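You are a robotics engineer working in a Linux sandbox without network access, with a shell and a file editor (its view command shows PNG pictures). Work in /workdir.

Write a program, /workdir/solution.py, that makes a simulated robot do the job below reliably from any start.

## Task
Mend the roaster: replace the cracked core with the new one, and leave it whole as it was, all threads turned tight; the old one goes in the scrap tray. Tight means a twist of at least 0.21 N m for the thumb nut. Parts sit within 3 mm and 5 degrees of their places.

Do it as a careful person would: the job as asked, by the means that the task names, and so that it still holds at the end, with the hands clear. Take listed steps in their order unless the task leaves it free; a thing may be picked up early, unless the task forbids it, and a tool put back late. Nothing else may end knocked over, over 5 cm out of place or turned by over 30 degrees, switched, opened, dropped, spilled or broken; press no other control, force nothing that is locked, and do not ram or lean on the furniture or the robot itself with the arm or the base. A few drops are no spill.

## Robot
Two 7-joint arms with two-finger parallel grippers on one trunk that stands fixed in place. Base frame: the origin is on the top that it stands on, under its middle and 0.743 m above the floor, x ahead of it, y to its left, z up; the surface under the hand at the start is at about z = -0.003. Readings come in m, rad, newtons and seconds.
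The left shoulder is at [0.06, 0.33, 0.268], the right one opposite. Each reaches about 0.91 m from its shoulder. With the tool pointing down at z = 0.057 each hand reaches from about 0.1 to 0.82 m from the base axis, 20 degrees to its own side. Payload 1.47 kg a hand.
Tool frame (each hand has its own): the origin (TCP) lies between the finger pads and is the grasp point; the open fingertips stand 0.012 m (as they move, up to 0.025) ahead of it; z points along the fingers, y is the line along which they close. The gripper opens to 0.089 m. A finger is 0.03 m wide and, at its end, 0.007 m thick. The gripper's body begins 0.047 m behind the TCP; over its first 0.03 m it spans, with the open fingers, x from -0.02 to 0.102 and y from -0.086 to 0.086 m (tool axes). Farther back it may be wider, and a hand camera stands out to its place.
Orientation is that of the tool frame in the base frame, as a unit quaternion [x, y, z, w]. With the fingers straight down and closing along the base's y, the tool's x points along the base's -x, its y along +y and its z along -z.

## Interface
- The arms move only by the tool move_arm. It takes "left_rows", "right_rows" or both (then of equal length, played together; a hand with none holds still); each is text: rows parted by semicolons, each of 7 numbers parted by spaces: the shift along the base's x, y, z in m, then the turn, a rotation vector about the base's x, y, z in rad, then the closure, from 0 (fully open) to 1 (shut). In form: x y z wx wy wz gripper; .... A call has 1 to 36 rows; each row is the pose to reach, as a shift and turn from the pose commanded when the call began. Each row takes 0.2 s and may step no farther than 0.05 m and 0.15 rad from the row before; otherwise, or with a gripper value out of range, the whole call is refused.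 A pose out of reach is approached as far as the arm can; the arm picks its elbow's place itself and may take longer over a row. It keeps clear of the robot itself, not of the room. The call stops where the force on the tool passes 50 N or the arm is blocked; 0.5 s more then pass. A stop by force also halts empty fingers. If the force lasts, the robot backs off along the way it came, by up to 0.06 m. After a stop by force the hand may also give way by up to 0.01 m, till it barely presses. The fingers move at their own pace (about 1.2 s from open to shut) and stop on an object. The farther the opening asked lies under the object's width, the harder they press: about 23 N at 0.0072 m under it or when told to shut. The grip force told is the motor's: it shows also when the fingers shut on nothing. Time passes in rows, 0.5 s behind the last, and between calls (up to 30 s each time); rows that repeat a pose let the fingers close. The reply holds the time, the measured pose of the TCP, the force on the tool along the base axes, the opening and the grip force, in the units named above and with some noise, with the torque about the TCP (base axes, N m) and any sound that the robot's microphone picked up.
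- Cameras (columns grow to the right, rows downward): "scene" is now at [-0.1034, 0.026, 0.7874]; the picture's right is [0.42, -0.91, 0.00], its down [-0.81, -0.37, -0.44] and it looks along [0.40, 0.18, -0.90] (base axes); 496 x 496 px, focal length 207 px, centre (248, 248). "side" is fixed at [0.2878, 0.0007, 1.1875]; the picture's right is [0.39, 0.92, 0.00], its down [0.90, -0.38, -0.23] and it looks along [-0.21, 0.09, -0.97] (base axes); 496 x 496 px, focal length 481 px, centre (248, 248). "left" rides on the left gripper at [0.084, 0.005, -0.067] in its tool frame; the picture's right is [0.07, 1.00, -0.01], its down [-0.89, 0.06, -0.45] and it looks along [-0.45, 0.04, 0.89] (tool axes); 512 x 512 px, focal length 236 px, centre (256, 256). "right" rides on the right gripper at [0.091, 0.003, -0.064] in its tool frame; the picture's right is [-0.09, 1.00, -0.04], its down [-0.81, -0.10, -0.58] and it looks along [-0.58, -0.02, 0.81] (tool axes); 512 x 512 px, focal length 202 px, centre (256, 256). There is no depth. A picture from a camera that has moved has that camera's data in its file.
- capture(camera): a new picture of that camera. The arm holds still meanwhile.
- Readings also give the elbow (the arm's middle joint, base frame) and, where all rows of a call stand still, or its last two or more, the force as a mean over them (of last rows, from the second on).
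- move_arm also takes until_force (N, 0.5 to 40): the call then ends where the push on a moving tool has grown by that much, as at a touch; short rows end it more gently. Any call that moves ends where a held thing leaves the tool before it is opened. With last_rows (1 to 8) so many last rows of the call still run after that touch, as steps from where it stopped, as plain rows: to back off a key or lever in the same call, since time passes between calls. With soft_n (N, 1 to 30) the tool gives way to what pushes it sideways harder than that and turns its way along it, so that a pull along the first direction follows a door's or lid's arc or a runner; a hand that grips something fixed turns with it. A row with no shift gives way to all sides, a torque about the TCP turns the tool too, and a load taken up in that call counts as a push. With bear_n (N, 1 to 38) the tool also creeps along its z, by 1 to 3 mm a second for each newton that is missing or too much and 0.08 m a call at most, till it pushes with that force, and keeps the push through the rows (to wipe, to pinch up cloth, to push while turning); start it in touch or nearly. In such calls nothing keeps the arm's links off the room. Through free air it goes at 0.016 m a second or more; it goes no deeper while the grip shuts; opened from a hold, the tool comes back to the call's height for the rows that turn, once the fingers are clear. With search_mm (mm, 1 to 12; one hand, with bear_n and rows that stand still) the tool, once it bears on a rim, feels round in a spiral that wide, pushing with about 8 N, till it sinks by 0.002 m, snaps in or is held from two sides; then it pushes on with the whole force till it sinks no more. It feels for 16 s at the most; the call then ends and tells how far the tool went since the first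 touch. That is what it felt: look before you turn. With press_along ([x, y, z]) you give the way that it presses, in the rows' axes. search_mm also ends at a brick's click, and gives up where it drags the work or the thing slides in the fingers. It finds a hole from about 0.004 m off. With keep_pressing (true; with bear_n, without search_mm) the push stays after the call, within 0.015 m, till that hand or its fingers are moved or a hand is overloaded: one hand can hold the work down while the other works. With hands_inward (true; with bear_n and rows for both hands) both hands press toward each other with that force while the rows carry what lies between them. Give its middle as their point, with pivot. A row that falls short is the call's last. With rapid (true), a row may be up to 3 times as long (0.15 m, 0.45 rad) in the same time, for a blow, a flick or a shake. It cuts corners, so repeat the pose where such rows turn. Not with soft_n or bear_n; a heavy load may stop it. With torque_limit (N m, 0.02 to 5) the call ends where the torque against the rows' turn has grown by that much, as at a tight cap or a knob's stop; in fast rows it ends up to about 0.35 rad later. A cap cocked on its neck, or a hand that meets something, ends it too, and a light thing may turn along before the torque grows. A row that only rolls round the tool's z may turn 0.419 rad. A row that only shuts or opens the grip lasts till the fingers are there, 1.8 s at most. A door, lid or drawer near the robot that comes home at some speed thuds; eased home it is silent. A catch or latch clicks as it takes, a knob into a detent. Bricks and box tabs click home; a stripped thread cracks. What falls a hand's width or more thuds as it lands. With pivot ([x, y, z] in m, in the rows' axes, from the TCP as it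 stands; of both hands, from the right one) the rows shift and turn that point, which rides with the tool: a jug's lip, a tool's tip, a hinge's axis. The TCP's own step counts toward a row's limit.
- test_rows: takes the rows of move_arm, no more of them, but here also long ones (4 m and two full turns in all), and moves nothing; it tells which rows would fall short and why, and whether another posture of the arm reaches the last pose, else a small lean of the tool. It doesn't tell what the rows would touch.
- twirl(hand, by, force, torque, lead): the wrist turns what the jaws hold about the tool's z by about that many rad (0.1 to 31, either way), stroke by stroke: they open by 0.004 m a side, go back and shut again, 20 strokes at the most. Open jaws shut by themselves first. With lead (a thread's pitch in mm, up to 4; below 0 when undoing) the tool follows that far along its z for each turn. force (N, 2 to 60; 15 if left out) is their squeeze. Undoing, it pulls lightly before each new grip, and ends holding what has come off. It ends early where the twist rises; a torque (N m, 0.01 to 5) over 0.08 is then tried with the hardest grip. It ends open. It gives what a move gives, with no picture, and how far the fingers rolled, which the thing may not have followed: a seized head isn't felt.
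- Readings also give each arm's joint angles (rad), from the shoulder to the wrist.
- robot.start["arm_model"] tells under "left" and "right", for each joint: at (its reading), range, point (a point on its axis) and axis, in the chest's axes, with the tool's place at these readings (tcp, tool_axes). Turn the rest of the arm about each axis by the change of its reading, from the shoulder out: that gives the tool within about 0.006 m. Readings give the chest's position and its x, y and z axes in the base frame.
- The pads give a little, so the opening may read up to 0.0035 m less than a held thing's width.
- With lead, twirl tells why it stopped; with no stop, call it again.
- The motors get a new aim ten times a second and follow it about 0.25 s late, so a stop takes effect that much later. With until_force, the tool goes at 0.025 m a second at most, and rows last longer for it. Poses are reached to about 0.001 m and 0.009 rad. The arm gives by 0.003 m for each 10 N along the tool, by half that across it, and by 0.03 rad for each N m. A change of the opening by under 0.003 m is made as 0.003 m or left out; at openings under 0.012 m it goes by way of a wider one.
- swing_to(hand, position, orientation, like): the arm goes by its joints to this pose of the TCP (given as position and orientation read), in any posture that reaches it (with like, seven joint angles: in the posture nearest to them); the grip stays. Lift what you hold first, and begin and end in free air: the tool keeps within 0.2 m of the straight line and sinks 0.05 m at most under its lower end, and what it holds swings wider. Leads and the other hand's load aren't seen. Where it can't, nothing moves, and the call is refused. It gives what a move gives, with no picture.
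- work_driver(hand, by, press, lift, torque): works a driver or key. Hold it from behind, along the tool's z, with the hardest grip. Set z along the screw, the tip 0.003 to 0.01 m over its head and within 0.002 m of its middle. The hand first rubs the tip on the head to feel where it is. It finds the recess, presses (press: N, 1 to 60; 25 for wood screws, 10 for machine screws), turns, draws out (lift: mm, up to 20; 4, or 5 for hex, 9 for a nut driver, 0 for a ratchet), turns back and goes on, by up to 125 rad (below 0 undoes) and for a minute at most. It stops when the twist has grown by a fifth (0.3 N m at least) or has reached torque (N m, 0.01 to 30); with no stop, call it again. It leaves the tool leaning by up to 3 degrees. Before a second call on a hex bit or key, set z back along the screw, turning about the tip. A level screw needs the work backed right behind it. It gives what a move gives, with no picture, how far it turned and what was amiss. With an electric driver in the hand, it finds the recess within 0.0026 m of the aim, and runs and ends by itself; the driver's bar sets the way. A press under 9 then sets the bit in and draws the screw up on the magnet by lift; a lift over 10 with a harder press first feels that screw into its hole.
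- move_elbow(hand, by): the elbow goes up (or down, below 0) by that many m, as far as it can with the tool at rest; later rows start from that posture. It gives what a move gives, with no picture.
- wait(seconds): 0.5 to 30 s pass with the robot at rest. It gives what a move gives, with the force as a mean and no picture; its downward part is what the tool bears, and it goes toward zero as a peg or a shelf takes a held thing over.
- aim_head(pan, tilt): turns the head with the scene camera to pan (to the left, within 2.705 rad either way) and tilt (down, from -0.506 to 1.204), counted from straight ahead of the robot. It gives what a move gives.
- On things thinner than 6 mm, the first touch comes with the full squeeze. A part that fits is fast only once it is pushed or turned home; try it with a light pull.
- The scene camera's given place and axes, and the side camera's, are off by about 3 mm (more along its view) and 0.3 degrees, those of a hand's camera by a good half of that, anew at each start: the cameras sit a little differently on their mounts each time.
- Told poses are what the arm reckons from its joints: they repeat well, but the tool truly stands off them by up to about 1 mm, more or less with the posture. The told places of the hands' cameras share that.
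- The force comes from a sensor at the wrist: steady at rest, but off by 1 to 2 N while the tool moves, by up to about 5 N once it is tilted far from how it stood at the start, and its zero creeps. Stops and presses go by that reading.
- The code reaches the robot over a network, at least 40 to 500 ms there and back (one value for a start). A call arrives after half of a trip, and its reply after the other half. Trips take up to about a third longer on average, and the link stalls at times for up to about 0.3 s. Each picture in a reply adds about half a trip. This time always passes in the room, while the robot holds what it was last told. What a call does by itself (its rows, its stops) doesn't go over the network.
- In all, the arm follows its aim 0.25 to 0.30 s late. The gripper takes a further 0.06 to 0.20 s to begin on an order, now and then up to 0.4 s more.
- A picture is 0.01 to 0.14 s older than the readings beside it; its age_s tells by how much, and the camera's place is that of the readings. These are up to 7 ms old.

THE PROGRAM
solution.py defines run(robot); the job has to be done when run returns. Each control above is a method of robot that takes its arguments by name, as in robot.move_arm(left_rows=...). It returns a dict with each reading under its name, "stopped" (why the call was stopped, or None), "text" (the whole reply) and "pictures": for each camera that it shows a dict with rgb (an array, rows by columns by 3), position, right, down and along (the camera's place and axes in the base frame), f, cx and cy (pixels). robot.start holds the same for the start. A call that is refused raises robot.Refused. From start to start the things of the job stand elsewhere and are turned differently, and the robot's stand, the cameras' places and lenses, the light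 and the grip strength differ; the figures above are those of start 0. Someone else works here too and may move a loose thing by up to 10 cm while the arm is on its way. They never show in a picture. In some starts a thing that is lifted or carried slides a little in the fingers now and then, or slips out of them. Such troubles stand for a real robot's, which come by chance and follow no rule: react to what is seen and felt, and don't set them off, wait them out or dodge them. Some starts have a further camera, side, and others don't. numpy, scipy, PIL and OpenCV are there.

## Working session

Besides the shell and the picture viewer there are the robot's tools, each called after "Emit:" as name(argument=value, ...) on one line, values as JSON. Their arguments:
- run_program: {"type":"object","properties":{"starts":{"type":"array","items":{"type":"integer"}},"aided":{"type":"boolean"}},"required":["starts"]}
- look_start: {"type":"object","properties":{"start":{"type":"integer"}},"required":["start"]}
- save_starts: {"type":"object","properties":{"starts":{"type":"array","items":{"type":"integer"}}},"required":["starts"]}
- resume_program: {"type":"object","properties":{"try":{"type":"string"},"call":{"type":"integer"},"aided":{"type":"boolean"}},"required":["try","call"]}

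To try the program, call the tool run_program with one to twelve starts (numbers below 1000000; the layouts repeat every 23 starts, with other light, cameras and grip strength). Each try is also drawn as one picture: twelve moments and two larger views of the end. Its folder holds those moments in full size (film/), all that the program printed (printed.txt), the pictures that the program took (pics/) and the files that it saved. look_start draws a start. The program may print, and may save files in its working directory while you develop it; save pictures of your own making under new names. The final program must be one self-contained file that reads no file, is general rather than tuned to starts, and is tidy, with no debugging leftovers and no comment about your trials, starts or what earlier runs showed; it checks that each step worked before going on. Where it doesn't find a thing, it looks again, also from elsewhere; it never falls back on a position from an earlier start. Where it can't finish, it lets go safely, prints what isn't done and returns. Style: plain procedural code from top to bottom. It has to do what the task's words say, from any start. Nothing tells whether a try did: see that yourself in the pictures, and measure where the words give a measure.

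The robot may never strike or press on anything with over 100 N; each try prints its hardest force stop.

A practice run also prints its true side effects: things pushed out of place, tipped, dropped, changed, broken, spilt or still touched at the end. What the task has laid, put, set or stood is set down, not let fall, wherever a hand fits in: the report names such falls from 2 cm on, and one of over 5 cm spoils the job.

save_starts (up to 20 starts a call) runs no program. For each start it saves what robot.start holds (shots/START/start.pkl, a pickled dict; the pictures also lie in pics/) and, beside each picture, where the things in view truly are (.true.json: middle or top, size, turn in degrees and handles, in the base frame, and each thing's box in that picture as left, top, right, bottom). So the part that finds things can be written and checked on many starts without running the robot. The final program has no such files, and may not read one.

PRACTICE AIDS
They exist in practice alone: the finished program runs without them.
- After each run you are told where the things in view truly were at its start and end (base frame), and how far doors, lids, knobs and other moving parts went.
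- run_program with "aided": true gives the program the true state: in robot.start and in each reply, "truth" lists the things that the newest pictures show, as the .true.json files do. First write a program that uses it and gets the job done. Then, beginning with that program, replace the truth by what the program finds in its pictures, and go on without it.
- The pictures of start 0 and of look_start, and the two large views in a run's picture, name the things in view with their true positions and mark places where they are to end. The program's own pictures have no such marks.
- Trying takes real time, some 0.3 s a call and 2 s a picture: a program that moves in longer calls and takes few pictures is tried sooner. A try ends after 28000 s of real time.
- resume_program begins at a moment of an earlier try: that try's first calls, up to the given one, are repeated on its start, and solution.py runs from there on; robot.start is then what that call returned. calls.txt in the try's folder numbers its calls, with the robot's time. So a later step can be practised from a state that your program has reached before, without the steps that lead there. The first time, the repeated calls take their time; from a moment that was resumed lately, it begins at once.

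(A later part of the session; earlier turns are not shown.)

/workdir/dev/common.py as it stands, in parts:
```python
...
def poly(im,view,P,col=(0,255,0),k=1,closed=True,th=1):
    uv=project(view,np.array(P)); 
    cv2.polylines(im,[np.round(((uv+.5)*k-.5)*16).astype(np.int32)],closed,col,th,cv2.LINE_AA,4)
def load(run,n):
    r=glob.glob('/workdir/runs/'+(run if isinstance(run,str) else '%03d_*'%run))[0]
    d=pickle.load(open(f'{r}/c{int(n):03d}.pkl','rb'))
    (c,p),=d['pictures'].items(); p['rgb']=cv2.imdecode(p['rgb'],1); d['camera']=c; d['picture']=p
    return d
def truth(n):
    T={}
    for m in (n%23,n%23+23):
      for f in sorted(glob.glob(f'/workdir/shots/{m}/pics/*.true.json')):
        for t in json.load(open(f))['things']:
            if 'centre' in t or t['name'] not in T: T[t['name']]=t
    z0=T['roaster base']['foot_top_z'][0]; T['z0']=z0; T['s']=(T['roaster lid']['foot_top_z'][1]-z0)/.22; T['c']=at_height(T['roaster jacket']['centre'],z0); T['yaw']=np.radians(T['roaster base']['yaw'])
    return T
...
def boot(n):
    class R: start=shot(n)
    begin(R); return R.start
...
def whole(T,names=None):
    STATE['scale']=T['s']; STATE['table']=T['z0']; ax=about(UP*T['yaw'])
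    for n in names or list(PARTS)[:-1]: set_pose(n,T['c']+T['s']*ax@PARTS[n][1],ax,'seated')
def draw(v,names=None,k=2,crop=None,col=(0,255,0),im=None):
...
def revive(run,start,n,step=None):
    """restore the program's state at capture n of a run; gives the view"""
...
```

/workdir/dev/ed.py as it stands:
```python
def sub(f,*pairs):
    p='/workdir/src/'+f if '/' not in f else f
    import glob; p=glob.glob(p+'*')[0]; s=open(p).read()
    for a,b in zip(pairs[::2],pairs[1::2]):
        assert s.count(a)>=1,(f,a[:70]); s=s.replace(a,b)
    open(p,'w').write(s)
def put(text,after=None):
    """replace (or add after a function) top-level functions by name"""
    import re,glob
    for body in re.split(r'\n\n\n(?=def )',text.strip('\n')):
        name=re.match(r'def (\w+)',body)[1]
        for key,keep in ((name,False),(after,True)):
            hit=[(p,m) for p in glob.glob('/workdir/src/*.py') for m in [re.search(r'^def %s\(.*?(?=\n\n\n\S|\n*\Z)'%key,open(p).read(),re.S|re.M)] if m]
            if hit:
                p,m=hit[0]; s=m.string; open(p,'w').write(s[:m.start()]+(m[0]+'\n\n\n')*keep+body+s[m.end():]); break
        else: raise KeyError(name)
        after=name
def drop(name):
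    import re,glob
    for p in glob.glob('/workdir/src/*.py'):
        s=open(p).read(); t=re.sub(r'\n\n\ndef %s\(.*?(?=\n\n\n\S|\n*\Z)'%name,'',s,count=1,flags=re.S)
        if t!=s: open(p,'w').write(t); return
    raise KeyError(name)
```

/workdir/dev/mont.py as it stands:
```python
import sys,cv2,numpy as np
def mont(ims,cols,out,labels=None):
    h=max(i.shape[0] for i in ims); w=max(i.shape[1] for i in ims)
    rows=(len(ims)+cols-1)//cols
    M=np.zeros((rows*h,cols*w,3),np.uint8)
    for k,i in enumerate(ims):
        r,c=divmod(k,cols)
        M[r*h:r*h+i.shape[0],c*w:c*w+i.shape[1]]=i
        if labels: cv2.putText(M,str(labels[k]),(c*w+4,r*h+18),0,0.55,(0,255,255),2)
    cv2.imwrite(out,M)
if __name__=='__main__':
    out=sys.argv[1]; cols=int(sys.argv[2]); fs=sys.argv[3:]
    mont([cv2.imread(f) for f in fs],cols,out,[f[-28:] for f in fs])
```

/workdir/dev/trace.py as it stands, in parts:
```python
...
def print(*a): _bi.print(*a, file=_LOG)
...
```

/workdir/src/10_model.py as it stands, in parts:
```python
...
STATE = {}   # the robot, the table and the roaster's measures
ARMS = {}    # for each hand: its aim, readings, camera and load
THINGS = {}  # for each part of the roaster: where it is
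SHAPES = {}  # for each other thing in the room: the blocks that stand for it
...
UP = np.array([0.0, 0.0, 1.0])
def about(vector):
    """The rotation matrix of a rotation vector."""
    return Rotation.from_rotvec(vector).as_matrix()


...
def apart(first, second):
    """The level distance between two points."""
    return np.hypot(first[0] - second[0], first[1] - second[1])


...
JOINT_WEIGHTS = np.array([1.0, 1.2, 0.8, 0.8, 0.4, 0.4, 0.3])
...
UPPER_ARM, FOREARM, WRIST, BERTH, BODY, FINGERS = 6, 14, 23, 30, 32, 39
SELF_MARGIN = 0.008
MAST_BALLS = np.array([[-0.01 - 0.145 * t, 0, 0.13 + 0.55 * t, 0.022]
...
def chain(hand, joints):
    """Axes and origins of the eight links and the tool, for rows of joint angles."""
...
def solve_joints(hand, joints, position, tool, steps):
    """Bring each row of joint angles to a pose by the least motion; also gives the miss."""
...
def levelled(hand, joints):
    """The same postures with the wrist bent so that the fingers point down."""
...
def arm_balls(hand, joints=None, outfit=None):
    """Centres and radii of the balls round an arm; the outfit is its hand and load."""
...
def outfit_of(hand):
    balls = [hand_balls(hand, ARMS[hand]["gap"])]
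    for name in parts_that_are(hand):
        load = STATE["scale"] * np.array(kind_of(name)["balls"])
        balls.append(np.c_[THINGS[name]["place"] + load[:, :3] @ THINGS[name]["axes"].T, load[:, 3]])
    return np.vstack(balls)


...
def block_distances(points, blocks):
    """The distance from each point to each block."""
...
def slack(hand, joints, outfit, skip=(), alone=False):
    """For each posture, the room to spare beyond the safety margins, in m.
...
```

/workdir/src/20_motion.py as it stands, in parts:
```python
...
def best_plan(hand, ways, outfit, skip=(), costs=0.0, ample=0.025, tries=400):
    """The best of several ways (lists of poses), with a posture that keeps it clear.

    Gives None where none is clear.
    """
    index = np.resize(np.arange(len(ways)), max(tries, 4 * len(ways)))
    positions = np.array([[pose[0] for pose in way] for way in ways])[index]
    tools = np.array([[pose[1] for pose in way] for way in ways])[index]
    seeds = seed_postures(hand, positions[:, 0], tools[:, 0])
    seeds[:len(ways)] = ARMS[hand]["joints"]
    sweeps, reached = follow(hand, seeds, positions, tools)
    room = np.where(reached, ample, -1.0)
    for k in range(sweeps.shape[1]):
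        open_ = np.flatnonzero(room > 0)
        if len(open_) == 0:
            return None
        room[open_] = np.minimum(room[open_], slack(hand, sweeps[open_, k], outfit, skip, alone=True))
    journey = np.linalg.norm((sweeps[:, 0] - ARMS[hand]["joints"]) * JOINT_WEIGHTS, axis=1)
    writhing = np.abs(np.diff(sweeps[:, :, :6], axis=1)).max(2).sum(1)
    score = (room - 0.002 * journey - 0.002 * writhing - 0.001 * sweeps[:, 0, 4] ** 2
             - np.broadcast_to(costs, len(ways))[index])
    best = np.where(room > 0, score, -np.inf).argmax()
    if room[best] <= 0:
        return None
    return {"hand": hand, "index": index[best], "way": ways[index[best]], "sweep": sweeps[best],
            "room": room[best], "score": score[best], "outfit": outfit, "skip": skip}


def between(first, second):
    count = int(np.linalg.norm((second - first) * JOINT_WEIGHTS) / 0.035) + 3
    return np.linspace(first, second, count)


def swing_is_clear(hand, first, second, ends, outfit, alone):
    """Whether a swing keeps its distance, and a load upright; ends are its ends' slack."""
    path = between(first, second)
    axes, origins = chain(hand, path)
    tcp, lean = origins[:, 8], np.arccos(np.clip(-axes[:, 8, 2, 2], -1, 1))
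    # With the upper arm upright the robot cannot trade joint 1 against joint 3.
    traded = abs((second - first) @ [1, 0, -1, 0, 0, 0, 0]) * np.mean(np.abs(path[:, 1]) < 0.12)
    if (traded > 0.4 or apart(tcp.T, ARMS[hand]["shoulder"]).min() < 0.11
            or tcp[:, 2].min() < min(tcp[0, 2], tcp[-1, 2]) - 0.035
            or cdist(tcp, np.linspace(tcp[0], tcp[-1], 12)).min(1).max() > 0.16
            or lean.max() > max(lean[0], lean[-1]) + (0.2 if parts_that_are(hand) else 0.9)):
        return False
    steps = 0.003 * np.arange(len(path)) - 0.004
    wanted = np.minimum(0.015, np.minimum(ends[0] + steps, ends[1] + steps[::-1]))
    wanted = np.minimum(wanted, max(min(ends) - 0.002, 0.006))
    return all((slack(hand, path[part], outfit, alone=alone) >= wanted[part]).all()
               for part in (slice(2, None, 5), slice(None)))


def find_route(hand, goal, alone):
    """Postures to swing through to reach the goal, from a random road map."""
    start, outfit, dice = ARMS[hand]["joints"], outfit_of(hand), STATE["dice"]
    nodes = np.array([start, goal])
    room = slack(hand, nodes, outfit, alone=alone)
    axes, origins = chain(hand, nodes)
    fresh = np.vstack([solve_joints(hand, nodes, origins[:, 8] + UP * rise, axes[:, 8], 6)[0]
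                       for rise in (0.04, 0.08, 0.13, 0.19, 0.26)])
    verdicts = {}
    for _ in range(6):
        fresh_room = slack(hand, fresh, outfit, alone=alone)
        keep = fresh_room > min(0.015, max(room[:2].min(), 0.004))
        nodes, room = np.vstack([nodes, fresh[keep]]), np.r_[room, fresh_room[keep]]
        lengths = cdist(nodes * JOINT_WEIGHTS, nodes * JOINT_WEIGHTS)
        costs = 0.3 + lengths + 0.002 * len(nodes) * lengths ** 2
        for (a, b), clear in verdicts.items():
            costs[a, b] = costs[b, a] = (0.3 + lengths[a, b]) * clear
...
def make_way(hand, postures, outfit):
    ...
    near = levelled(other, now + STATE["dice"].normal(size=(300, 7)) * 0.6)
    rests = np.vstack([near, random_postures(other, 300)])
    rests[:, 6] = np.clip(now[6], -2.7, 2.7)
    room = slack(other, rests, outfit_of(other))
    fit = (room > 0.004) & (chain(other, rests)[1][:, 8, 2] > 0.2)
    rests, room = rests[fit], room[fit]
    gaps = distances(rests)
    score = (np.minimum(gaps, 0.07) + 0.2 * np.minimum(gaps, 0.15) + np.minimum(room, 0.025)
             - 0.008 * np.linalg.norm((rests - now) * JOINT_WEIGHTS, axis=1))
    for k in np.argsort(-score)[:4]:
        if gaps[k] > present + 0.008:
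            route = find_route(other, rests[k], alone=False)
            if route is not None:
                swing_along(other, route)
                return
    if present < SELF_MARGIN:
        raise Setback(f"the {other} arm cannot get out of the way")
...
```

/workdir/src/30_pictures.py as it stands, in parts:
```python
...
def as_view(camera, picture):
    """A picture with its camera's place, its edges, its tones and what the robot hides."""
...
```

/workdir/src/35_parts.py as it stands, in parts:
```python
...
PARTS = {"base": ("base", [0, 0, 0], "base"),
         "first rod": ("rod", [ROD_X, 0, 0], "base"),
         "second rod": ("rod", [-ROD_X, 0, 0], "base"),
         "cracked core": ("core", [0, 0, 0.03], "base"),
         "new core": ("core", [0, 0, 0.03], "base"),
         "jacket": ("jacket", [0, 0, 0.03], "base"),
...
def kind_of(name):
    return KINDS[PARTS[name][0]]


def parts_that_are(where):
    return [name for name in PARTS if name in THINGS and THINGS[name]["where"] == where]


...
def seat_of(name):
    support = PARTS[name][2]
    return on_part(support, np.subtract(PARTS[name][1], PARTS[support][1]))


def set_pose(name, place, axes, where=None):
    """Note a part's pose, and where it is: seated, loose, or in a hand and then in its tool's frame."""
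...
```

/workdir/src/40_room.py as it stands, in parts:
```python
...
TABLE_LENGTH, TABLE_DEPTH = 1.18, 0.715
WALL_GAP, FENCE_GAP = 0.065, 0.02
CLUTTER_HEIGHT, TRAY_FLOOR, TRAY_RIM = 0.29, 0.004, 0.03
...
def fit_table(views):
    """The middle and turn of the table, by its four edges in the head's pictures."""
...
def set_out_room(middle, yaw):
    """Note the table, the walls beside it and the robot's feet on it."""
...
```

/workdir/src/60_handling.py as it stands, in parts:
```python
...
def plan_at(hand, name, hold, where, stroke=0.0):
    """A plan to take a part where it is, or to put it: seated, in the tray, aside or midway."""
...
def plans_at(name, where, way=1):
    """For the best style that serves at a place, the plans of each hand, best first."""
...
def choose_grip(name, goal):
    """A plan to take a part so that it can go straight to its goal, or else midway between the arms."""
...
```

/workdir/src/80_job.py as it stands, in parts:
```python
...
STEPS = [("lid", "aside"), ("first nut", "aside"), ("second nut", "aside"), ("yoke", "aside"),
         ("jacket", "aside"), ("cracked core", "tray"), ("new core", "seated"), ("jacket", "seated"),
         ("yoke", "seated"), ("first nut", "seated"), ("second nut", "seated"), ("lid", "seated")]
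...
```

```bash
cd /workdir && cat > dev/mk_routes.py <<'E'
exec(open('/workdir/dev/common.py').read())
import copy
P=[]
for s,k in [(0,0),(0,3),(0,4),(0,5),(0,6),(2,1),(2,3),(7,3),(7,4),(13,4),(13,5),(13,6),(13,7),(13,8),(17,2),(17,3),(17,4),(17,5),(21,0),(21,1)]:
    revive(18,s,0,k); name,goal=STEPS[k]
    if name=='cracked core': set_pose(name,seat_of(name),np.eye(3),'seated')
    try: plan,place=choose_grip(name,goal)
    except Setback as e: print(s,k,e); continue
    h=plan['hand']; ARMS[h]['gap']=kind_of(name)['opening']
    snap=lambda p:P.append(((s,k),h,p['sweep'][0],copy.deepcopy(ARMS),copy.deepcopy(THINGS)))
    snap(plan)
    ARMS[h]['joints']=plan['sweep'][0]; ARMS[h]['gap']=kind_of(name)['width']
    THINGS[name].update(where=h,place=plan['hold'][0],axes=plan['hold'][1])
    p2=plan_at(h,name,plan['hold'],place,-plan['stroke'])
    if p2: snap(p2)
pickle.dump(P,open('/workdir/dev/routes.pkl','wb')); print(len(P))
E
python3 dev/mk_routes.py; cat > dev/t_route.py <<'E'
exec(open('/workdir/dev/common.py').read())
out=[];T=0
for (s,k),h,g,A,Th in pickle.load(open('/workdir/dev/routes.pkl','rb')):
    revive(18,s,0,k); ARMS.update(A); THINGS.clear(); THINGS.update(Th); t=time.time()
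    r=find_route(h,g,True); T+=time.time()-t
    out.append('-' if r is None else '%d/%.1f'%(len(r),np.linalg.norm(np.diff([ARMS[h]['joints'],*r],axis=0)*JOINT_WEIGHTS,axis=1).sum()))
print(' '.join(out),round(T))
E
python3 dev/t_route.py
cat > /tmp/e.py <<'E'
exec(open('/workdir/dev/ed.py').read())
put('''
def joint_distance(first, second):
    return np.linalg.norm(np.subtract(second, first) * JOINT_WEIGHTS, axis=-1)
''','follow')
put('''
def between(first, second):
    return np.linspace(first, second, int(joint_distance(first, second) / 0.035) + 3)


def swing_is_clear(hand, first, second, outfit, alone):
    """Whether a swing keeps its distance from everything, and a load upright."""
    path = between(first, second)
    axes, origins = chain(hand, path)
    tcp, lean = origins[:, 8], np.arccos(np.clip(-axes[:, 8, 2, 2], -1, 1))
    # With the upper arm upright the robot cannot trade joint 1 against joint 3.
    traded = abs((second - first) @ [1, 0, -1, 0, 0, 0, 0]) * np.mean(np.abs(path[:, 1]) < 0.12)
    if (traded > 0.4 or apart(tcp.T, ARMS[hand]["shoulder"]).min() < 0.11
            or tcp[:, 2].min() < min(tcp[0, 2], tcp[-1, 2]) - 0.035
            or cdist(tcp, np.linspace(tcp[0], tcp[-1], 12)).min(1).max() > 0.16
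            or lean.max() > max(lean[0], lean[-1]) + (0.2 if parts_that_are(hand) else 0.9)):
        return False
    steps = np.arange(len(path))
    for some in (np.r_[steps[::5], -1], steps):
        room = slack(hand, path[some], outfit, alone=alone)
        eased = np.minimum(room[0] + 0.003 * steps, room[-1] + 0.003 * steps[::-1]) - 0.004
        wanted = np.clip(min(room[0], room[-1]) - 0.002, 0.008, SWING_MARGIN)
        if (room < np.minimum(eased, wanted)[some]).any():
            return False
    return True


def grow(tree, target, allowed):
    """Add a step toward a posture to a tree of routes; gives the new route, if any."""
    route = tree[joint_distance([route[-1] for route in tree], target).argmin()]
    tip = route[-1] + (target - route[-1]) / max(joint_distance(route[-1], target) / 0.8, 1)
    if allowed(route[-1], tip):
        tree.append(route + [tip])
        return tree[-1]
    return None


def shortened(stops, clear):
    """A route without the stops that can be passed by."""
    route, here = [stops[0]], 0
    while here < len(stops) - 1:
        here = next(k for k in range(len(stops) - 1, here, -1)
                    if k == here + 1 or clear(stops[here], stops[k]))
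        route.append(stops[here])
    return route


def find_route(hand, goal, alone):
    """Postures to swing through to the goal, from two random trees that grow together."""
    outfit, dice, ends = outfit_of(hand), STATE["dice"], np.array([ARMS[hand]["joints"], goal])
    least = np.clip(slack(hand, ends, outfit, alone=alone).min(), 0.008, SWING_MARGIN)

    def clear(first, second):
        return swing_is_clear(hand, first, second, outfit, alone)

    def allowed(first, second):
        return slack(hand, second, outfit, alone=alone)[0] >= least and clear(first, second)

    def length(stops):
        return (0.3 + joint_distance(stops[:-1], stops[1:])).sum()

    axes, origins = chain(hand, ends)
    lifts = np.outer([0.04, 0.08, 0.13, 0.19, 0.26], UP)
    trees = [[[end]] + [[end, up] for up in solve_joints(hand, [end] * 5, tcp + lifts, tool, 6)[0]
                        if allowed(end, up)]
             for end, tcp, tool in zip(ends, origins[:, 8], axes[:, 8])]
    pairs = [(out, back) for out in trees[0] for back in trees[1]]
    for out, back in sorted(pairs, key=lambda pair: length(pair[0] + pair[1][::-1])):
        if clear(out[-1], back[-1]):
            return (out + back[::-1])[1:]
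    routes = []
    for turn in range(1500):
        own, other = trees[turn % 2], trees[1 - turn % 2]
        target = own[dice.integers(len(own))][-1] + dice.uniform(0.2, 1.2) * dice.normal(size=7)
        out = grow(own, levelled(hand, target[None])[0], allowed)
        back = out and grow(other, out[-1], allowed)
        while back and joint_distance(back[-1], out[-1]) > 1e-6:
            back = grow(other, out[-1], allowed)
        if back:
            routes.append(shortened((out + back[-2::-1])[::1 - 2 * (turn % 2)], clear))
        if routes and len(routes) + turn / 100 > 6:
            break
    return min(routes, key=length)[1:] if routes else None
''')
sub('10','SELF_MARGIN = 0.008','SELF_MARGIN, SWING_MARGIN = 0.008, 0.02')
sub('20','np.linalg.norm((sweeps[:, 0] - ARMS[hand]["joints"]) * JOINT_WEIGHTS, axis=1)','joint_distance(ARMS[hand]["joints"], sweeps[:, 0])','np.linalg.norm((rests - now) * JOINT_WEIGHTS, axis=1)','joint_distance(now, rests)')
E
python3 /tmp/e.py;  python3 dev/t_route.py
```

```text
40
1/1.0 1/1.9 2/1.3 3/2.0 2/1.8 3/2.1 4/5.4 1/2.0 - 5/5.1 1/1.7 1/1.2 2/1.4 5/2.8 2/1.0 2/1.6 2/1.4 3/3.3 2/1.3 2/2.0 2/2.9 1/2.2 2/2.9 2/2.3 2/1.7 2/1.7 3/3.0 3/2.0 4/2.1 3/2.3 2/1.6 3/1.6 4/3.9 3/2.0 1/1.9 4/5.2 1/0.2 2/1.1 2/1.0 2/1.8 3
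1/1.0 1/1.9 2/1.3 3/2.0 2/1.8 3/2.5 3/6.0 1/2.0 4/3.5 3/4.8 1/1.7 1/1.2 2/1.4 4/4.2 2/1.0 2/1.6 2/1.6 3/3.3 2/1.3 2/2.7 2/2.9 2/2.2 3/2.9 2/2.4 2/2.6 2/2.3 3/4.8 2/1.5 3/2.0 3/2.3 2/2.0 3/2.3 5/3.7 3/3.8 1/1.9 3/5.3 1/0.2 2/1.1 2/1.0 2/1.8 4
```

```bash
cd /workdir && sed -i 's/room\[0\] + 0.003 \* steps, room\[-1\] + 0.003 \* steps/room[0] + 0.002 * steps, room[-1] + 0.002 * steps/' src/20_motion.py && python3 - <<'E'
exec(open('/workdir/dev/common.py').read())
ims=[]
for s,n in ((1,2),(1,12),(21,2)):
    tb=load('018_start%d'%s,14 if s==1 else 12)['SHAPES']['table'][0]; v=revive(18,s,n); im=draw(v,[],k=1)
    c=np.array([*tb[:2],-0.005]); ax=about(UP*tb[2])
    poly(im,v,[c+ax@[a*.3575,b*.59,0] for a,b in [(1,t) for t in np.linspace(-1,1,20)]+[(-1,t) for t in np.linspace(1,-1,20)]])
    ims.append(cv2.resize(im,(512,512)))
mont(ims,3,'pics/m.png',['']*3)
revive(18,1,14); q=np.array([2.58,0.37,-0.11,1.33,0.1,1.47,2.09]); c,r=arm_balls('left',q)
d=block_distances(c[0],SHAPES['walls'])[:,0]-r; print(d.argmin(),d[WRIST:].round(3))
E
```

```text
30 [0.203 0.196 0.134 0.089 0.067 0.047 0.051 0.023 0.143 0.158 0.135 0.048 0.048 0.062 0.047 0.086 0.051 0.089 0.059 0.086 0.076 0.103 0.058 0.086]
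```

View /workdir/pics/m.png

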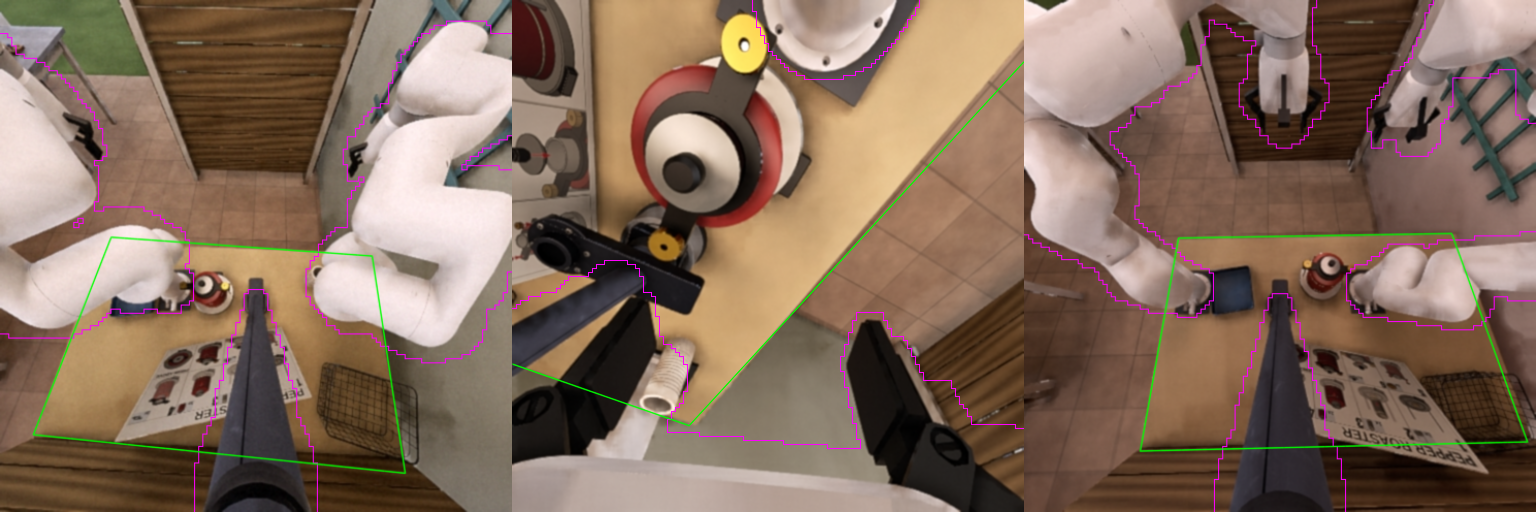

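```bash
cd /workdir && sed -i 's/WALL_GAP, FENCE_GAP = 0.065, 0.02/WALL_GAP, FENCE_GAP = 0.03, -0.03/' src/40_room.py && cat > dev/t_lid.py <<'E'
exec(open('/workdir/dev/common.py').read())
for n in (1,21,17,13,5,0,2,9):
    S=boot(n); T=truth(n); whole(T,[p for p in PARTS if 'core' not in p]); set_out_room(*fit_table([as_view('scene',S['pictures']['scene'])])); o=[]
    for lid in (1,0):
        if not lid: del THINGS['lid']
        for nut in ('first nut','second nut'):
            try: p=plans_at(nut,'seated')[0]; o.append('%s %.2f %.1f %.3f'%(p['hand'][0],np.arccos(min(1,-p['hold'][1][2,2])),p['stroke'],p['room']))
            except Setback: o.append('none')
    print(n,round(T['s'],2),' | '.join(o))
E
timeout 550 python3 dev/t_lid.py; cat runs/018*/log.txt | grep -E "^   fit" | sed -E 's/ d\[.*//; s/first |second |new |cracked //; s/ (left|right) / held /' | awk '{k=$2" "$3; v[k]=v[k]" "$4} END{for(k in v) print k, v[k]}' | python3 -c "
import sys
for l in sys.stdin:
    w=l.split(); a=sorted(map(float,w[2:])); print(w[:2],len(a),a[:5],a[len(a)//2])"
```

```text
1 0.95 r 0.48 1.0 0.007 | r 0.00 4.2 0.021 | r 0.48 1.0 0.007 | r 0.00 4.2 0.021
21 0.95 l 0.00 5.2 0.014 | l 0.48 1.0 0.012 | l 0.00 5.2 0.019 | l 0.48 1.0 0.012
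17 0.95 l 0.48 1.0 0.019 | r 0.00 5.2 0.025 | l 0.48 1.0 0.019 | l 0.00 5.2 0.025
13 1.06 l 0.00 2.1 0.007 | l 0.00 5.2 0.025 | l 0.00 2.1 0.007 | l 0.00 5.2 0.025
5 0.95 r 0.00 4.2 0.003 | r 0.00 5.2 0.018 | r 0.00 4.2 0.003 | r 0.00 5.2 0.018
0 1.0 r 0.00 5.2 0.025 | l 0.00 4.2 0.012 | r 0.00 5.2 0.025 | l 0.00 4.2 0.001
2 0.96 r 0.00 5.2 0.000 | l 0.00 5.2 0.025 | r 0.00 5.2 0.000 | l 0.00 5.2 0.025
9 1.0 r 0.00 4.2 0.018 | l 0.00 5.2 0.025 | r 0.00 4.2 0.018 | l 0.00 5.2 0.025
['yoke', 'held'] 7 [0.28, 0.43, 0.89, 0.9, 0.9] 0.9
['nut', 'held'] 11 [0.71, 0.72, 0.78, 0.82, 0.86] 0.86
['core', 'seated'] 9 [0.74, 0.76, 0.76, 0.77, 0.78] 0.78
['jacket', 'loose'] 6 [0.74, 0.75, 0.76, 0.77, 0.8] 0.77
['yoke', 'loose'] 6 [0.9, 0.94, 0.94, 0.95, 0.95] 0.95
['base+', 'seated'] 87 [0.0, 0.64, 0.69, 0.69, 0.69] 0.78
['core', 'loose'] 5 [0.17, 0.71, 0.71, 0.75, 0.83] 0.71
['lid', 'seated'] 14 [0.79, 0.81, 0.82, 0.82, 0.83] 0.85
['base', 'seated'] 4 [0.77, 0.77, 0.88, 0.9] 0.88
['yoke', 'seated'] 10 [0.82, 0.86, 0.86, 0.87, 0.88] 0.88
['nut', 'seated'] 152 [0.71, 0.73, 0.73, 0.74, 0.74] 0.85
['lid', 'loose'] 7 [0.81, 0.81, 0.83, 0.88, 0.88] 0.88
['core', 'held'] 9 [0.18, 0.2, 0.28, 0.31, 0.7] 0.7
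['jacket', 'held'] 6 [0.72, 0.74, 0.75, 0.76, 0.78] 0.76
['nut', 'loose'] 10 [0.8, 0.87, 0.87, 0.89, 0.9] 0.94
['jacket', 'seated'] 9 [0.73, 0.75, 0.78, 0.78, 0.79] 0.79
['lid', 'held'] 9 [0.59, 0.61, 0.62, 0.67, 0.7] 0.7
```

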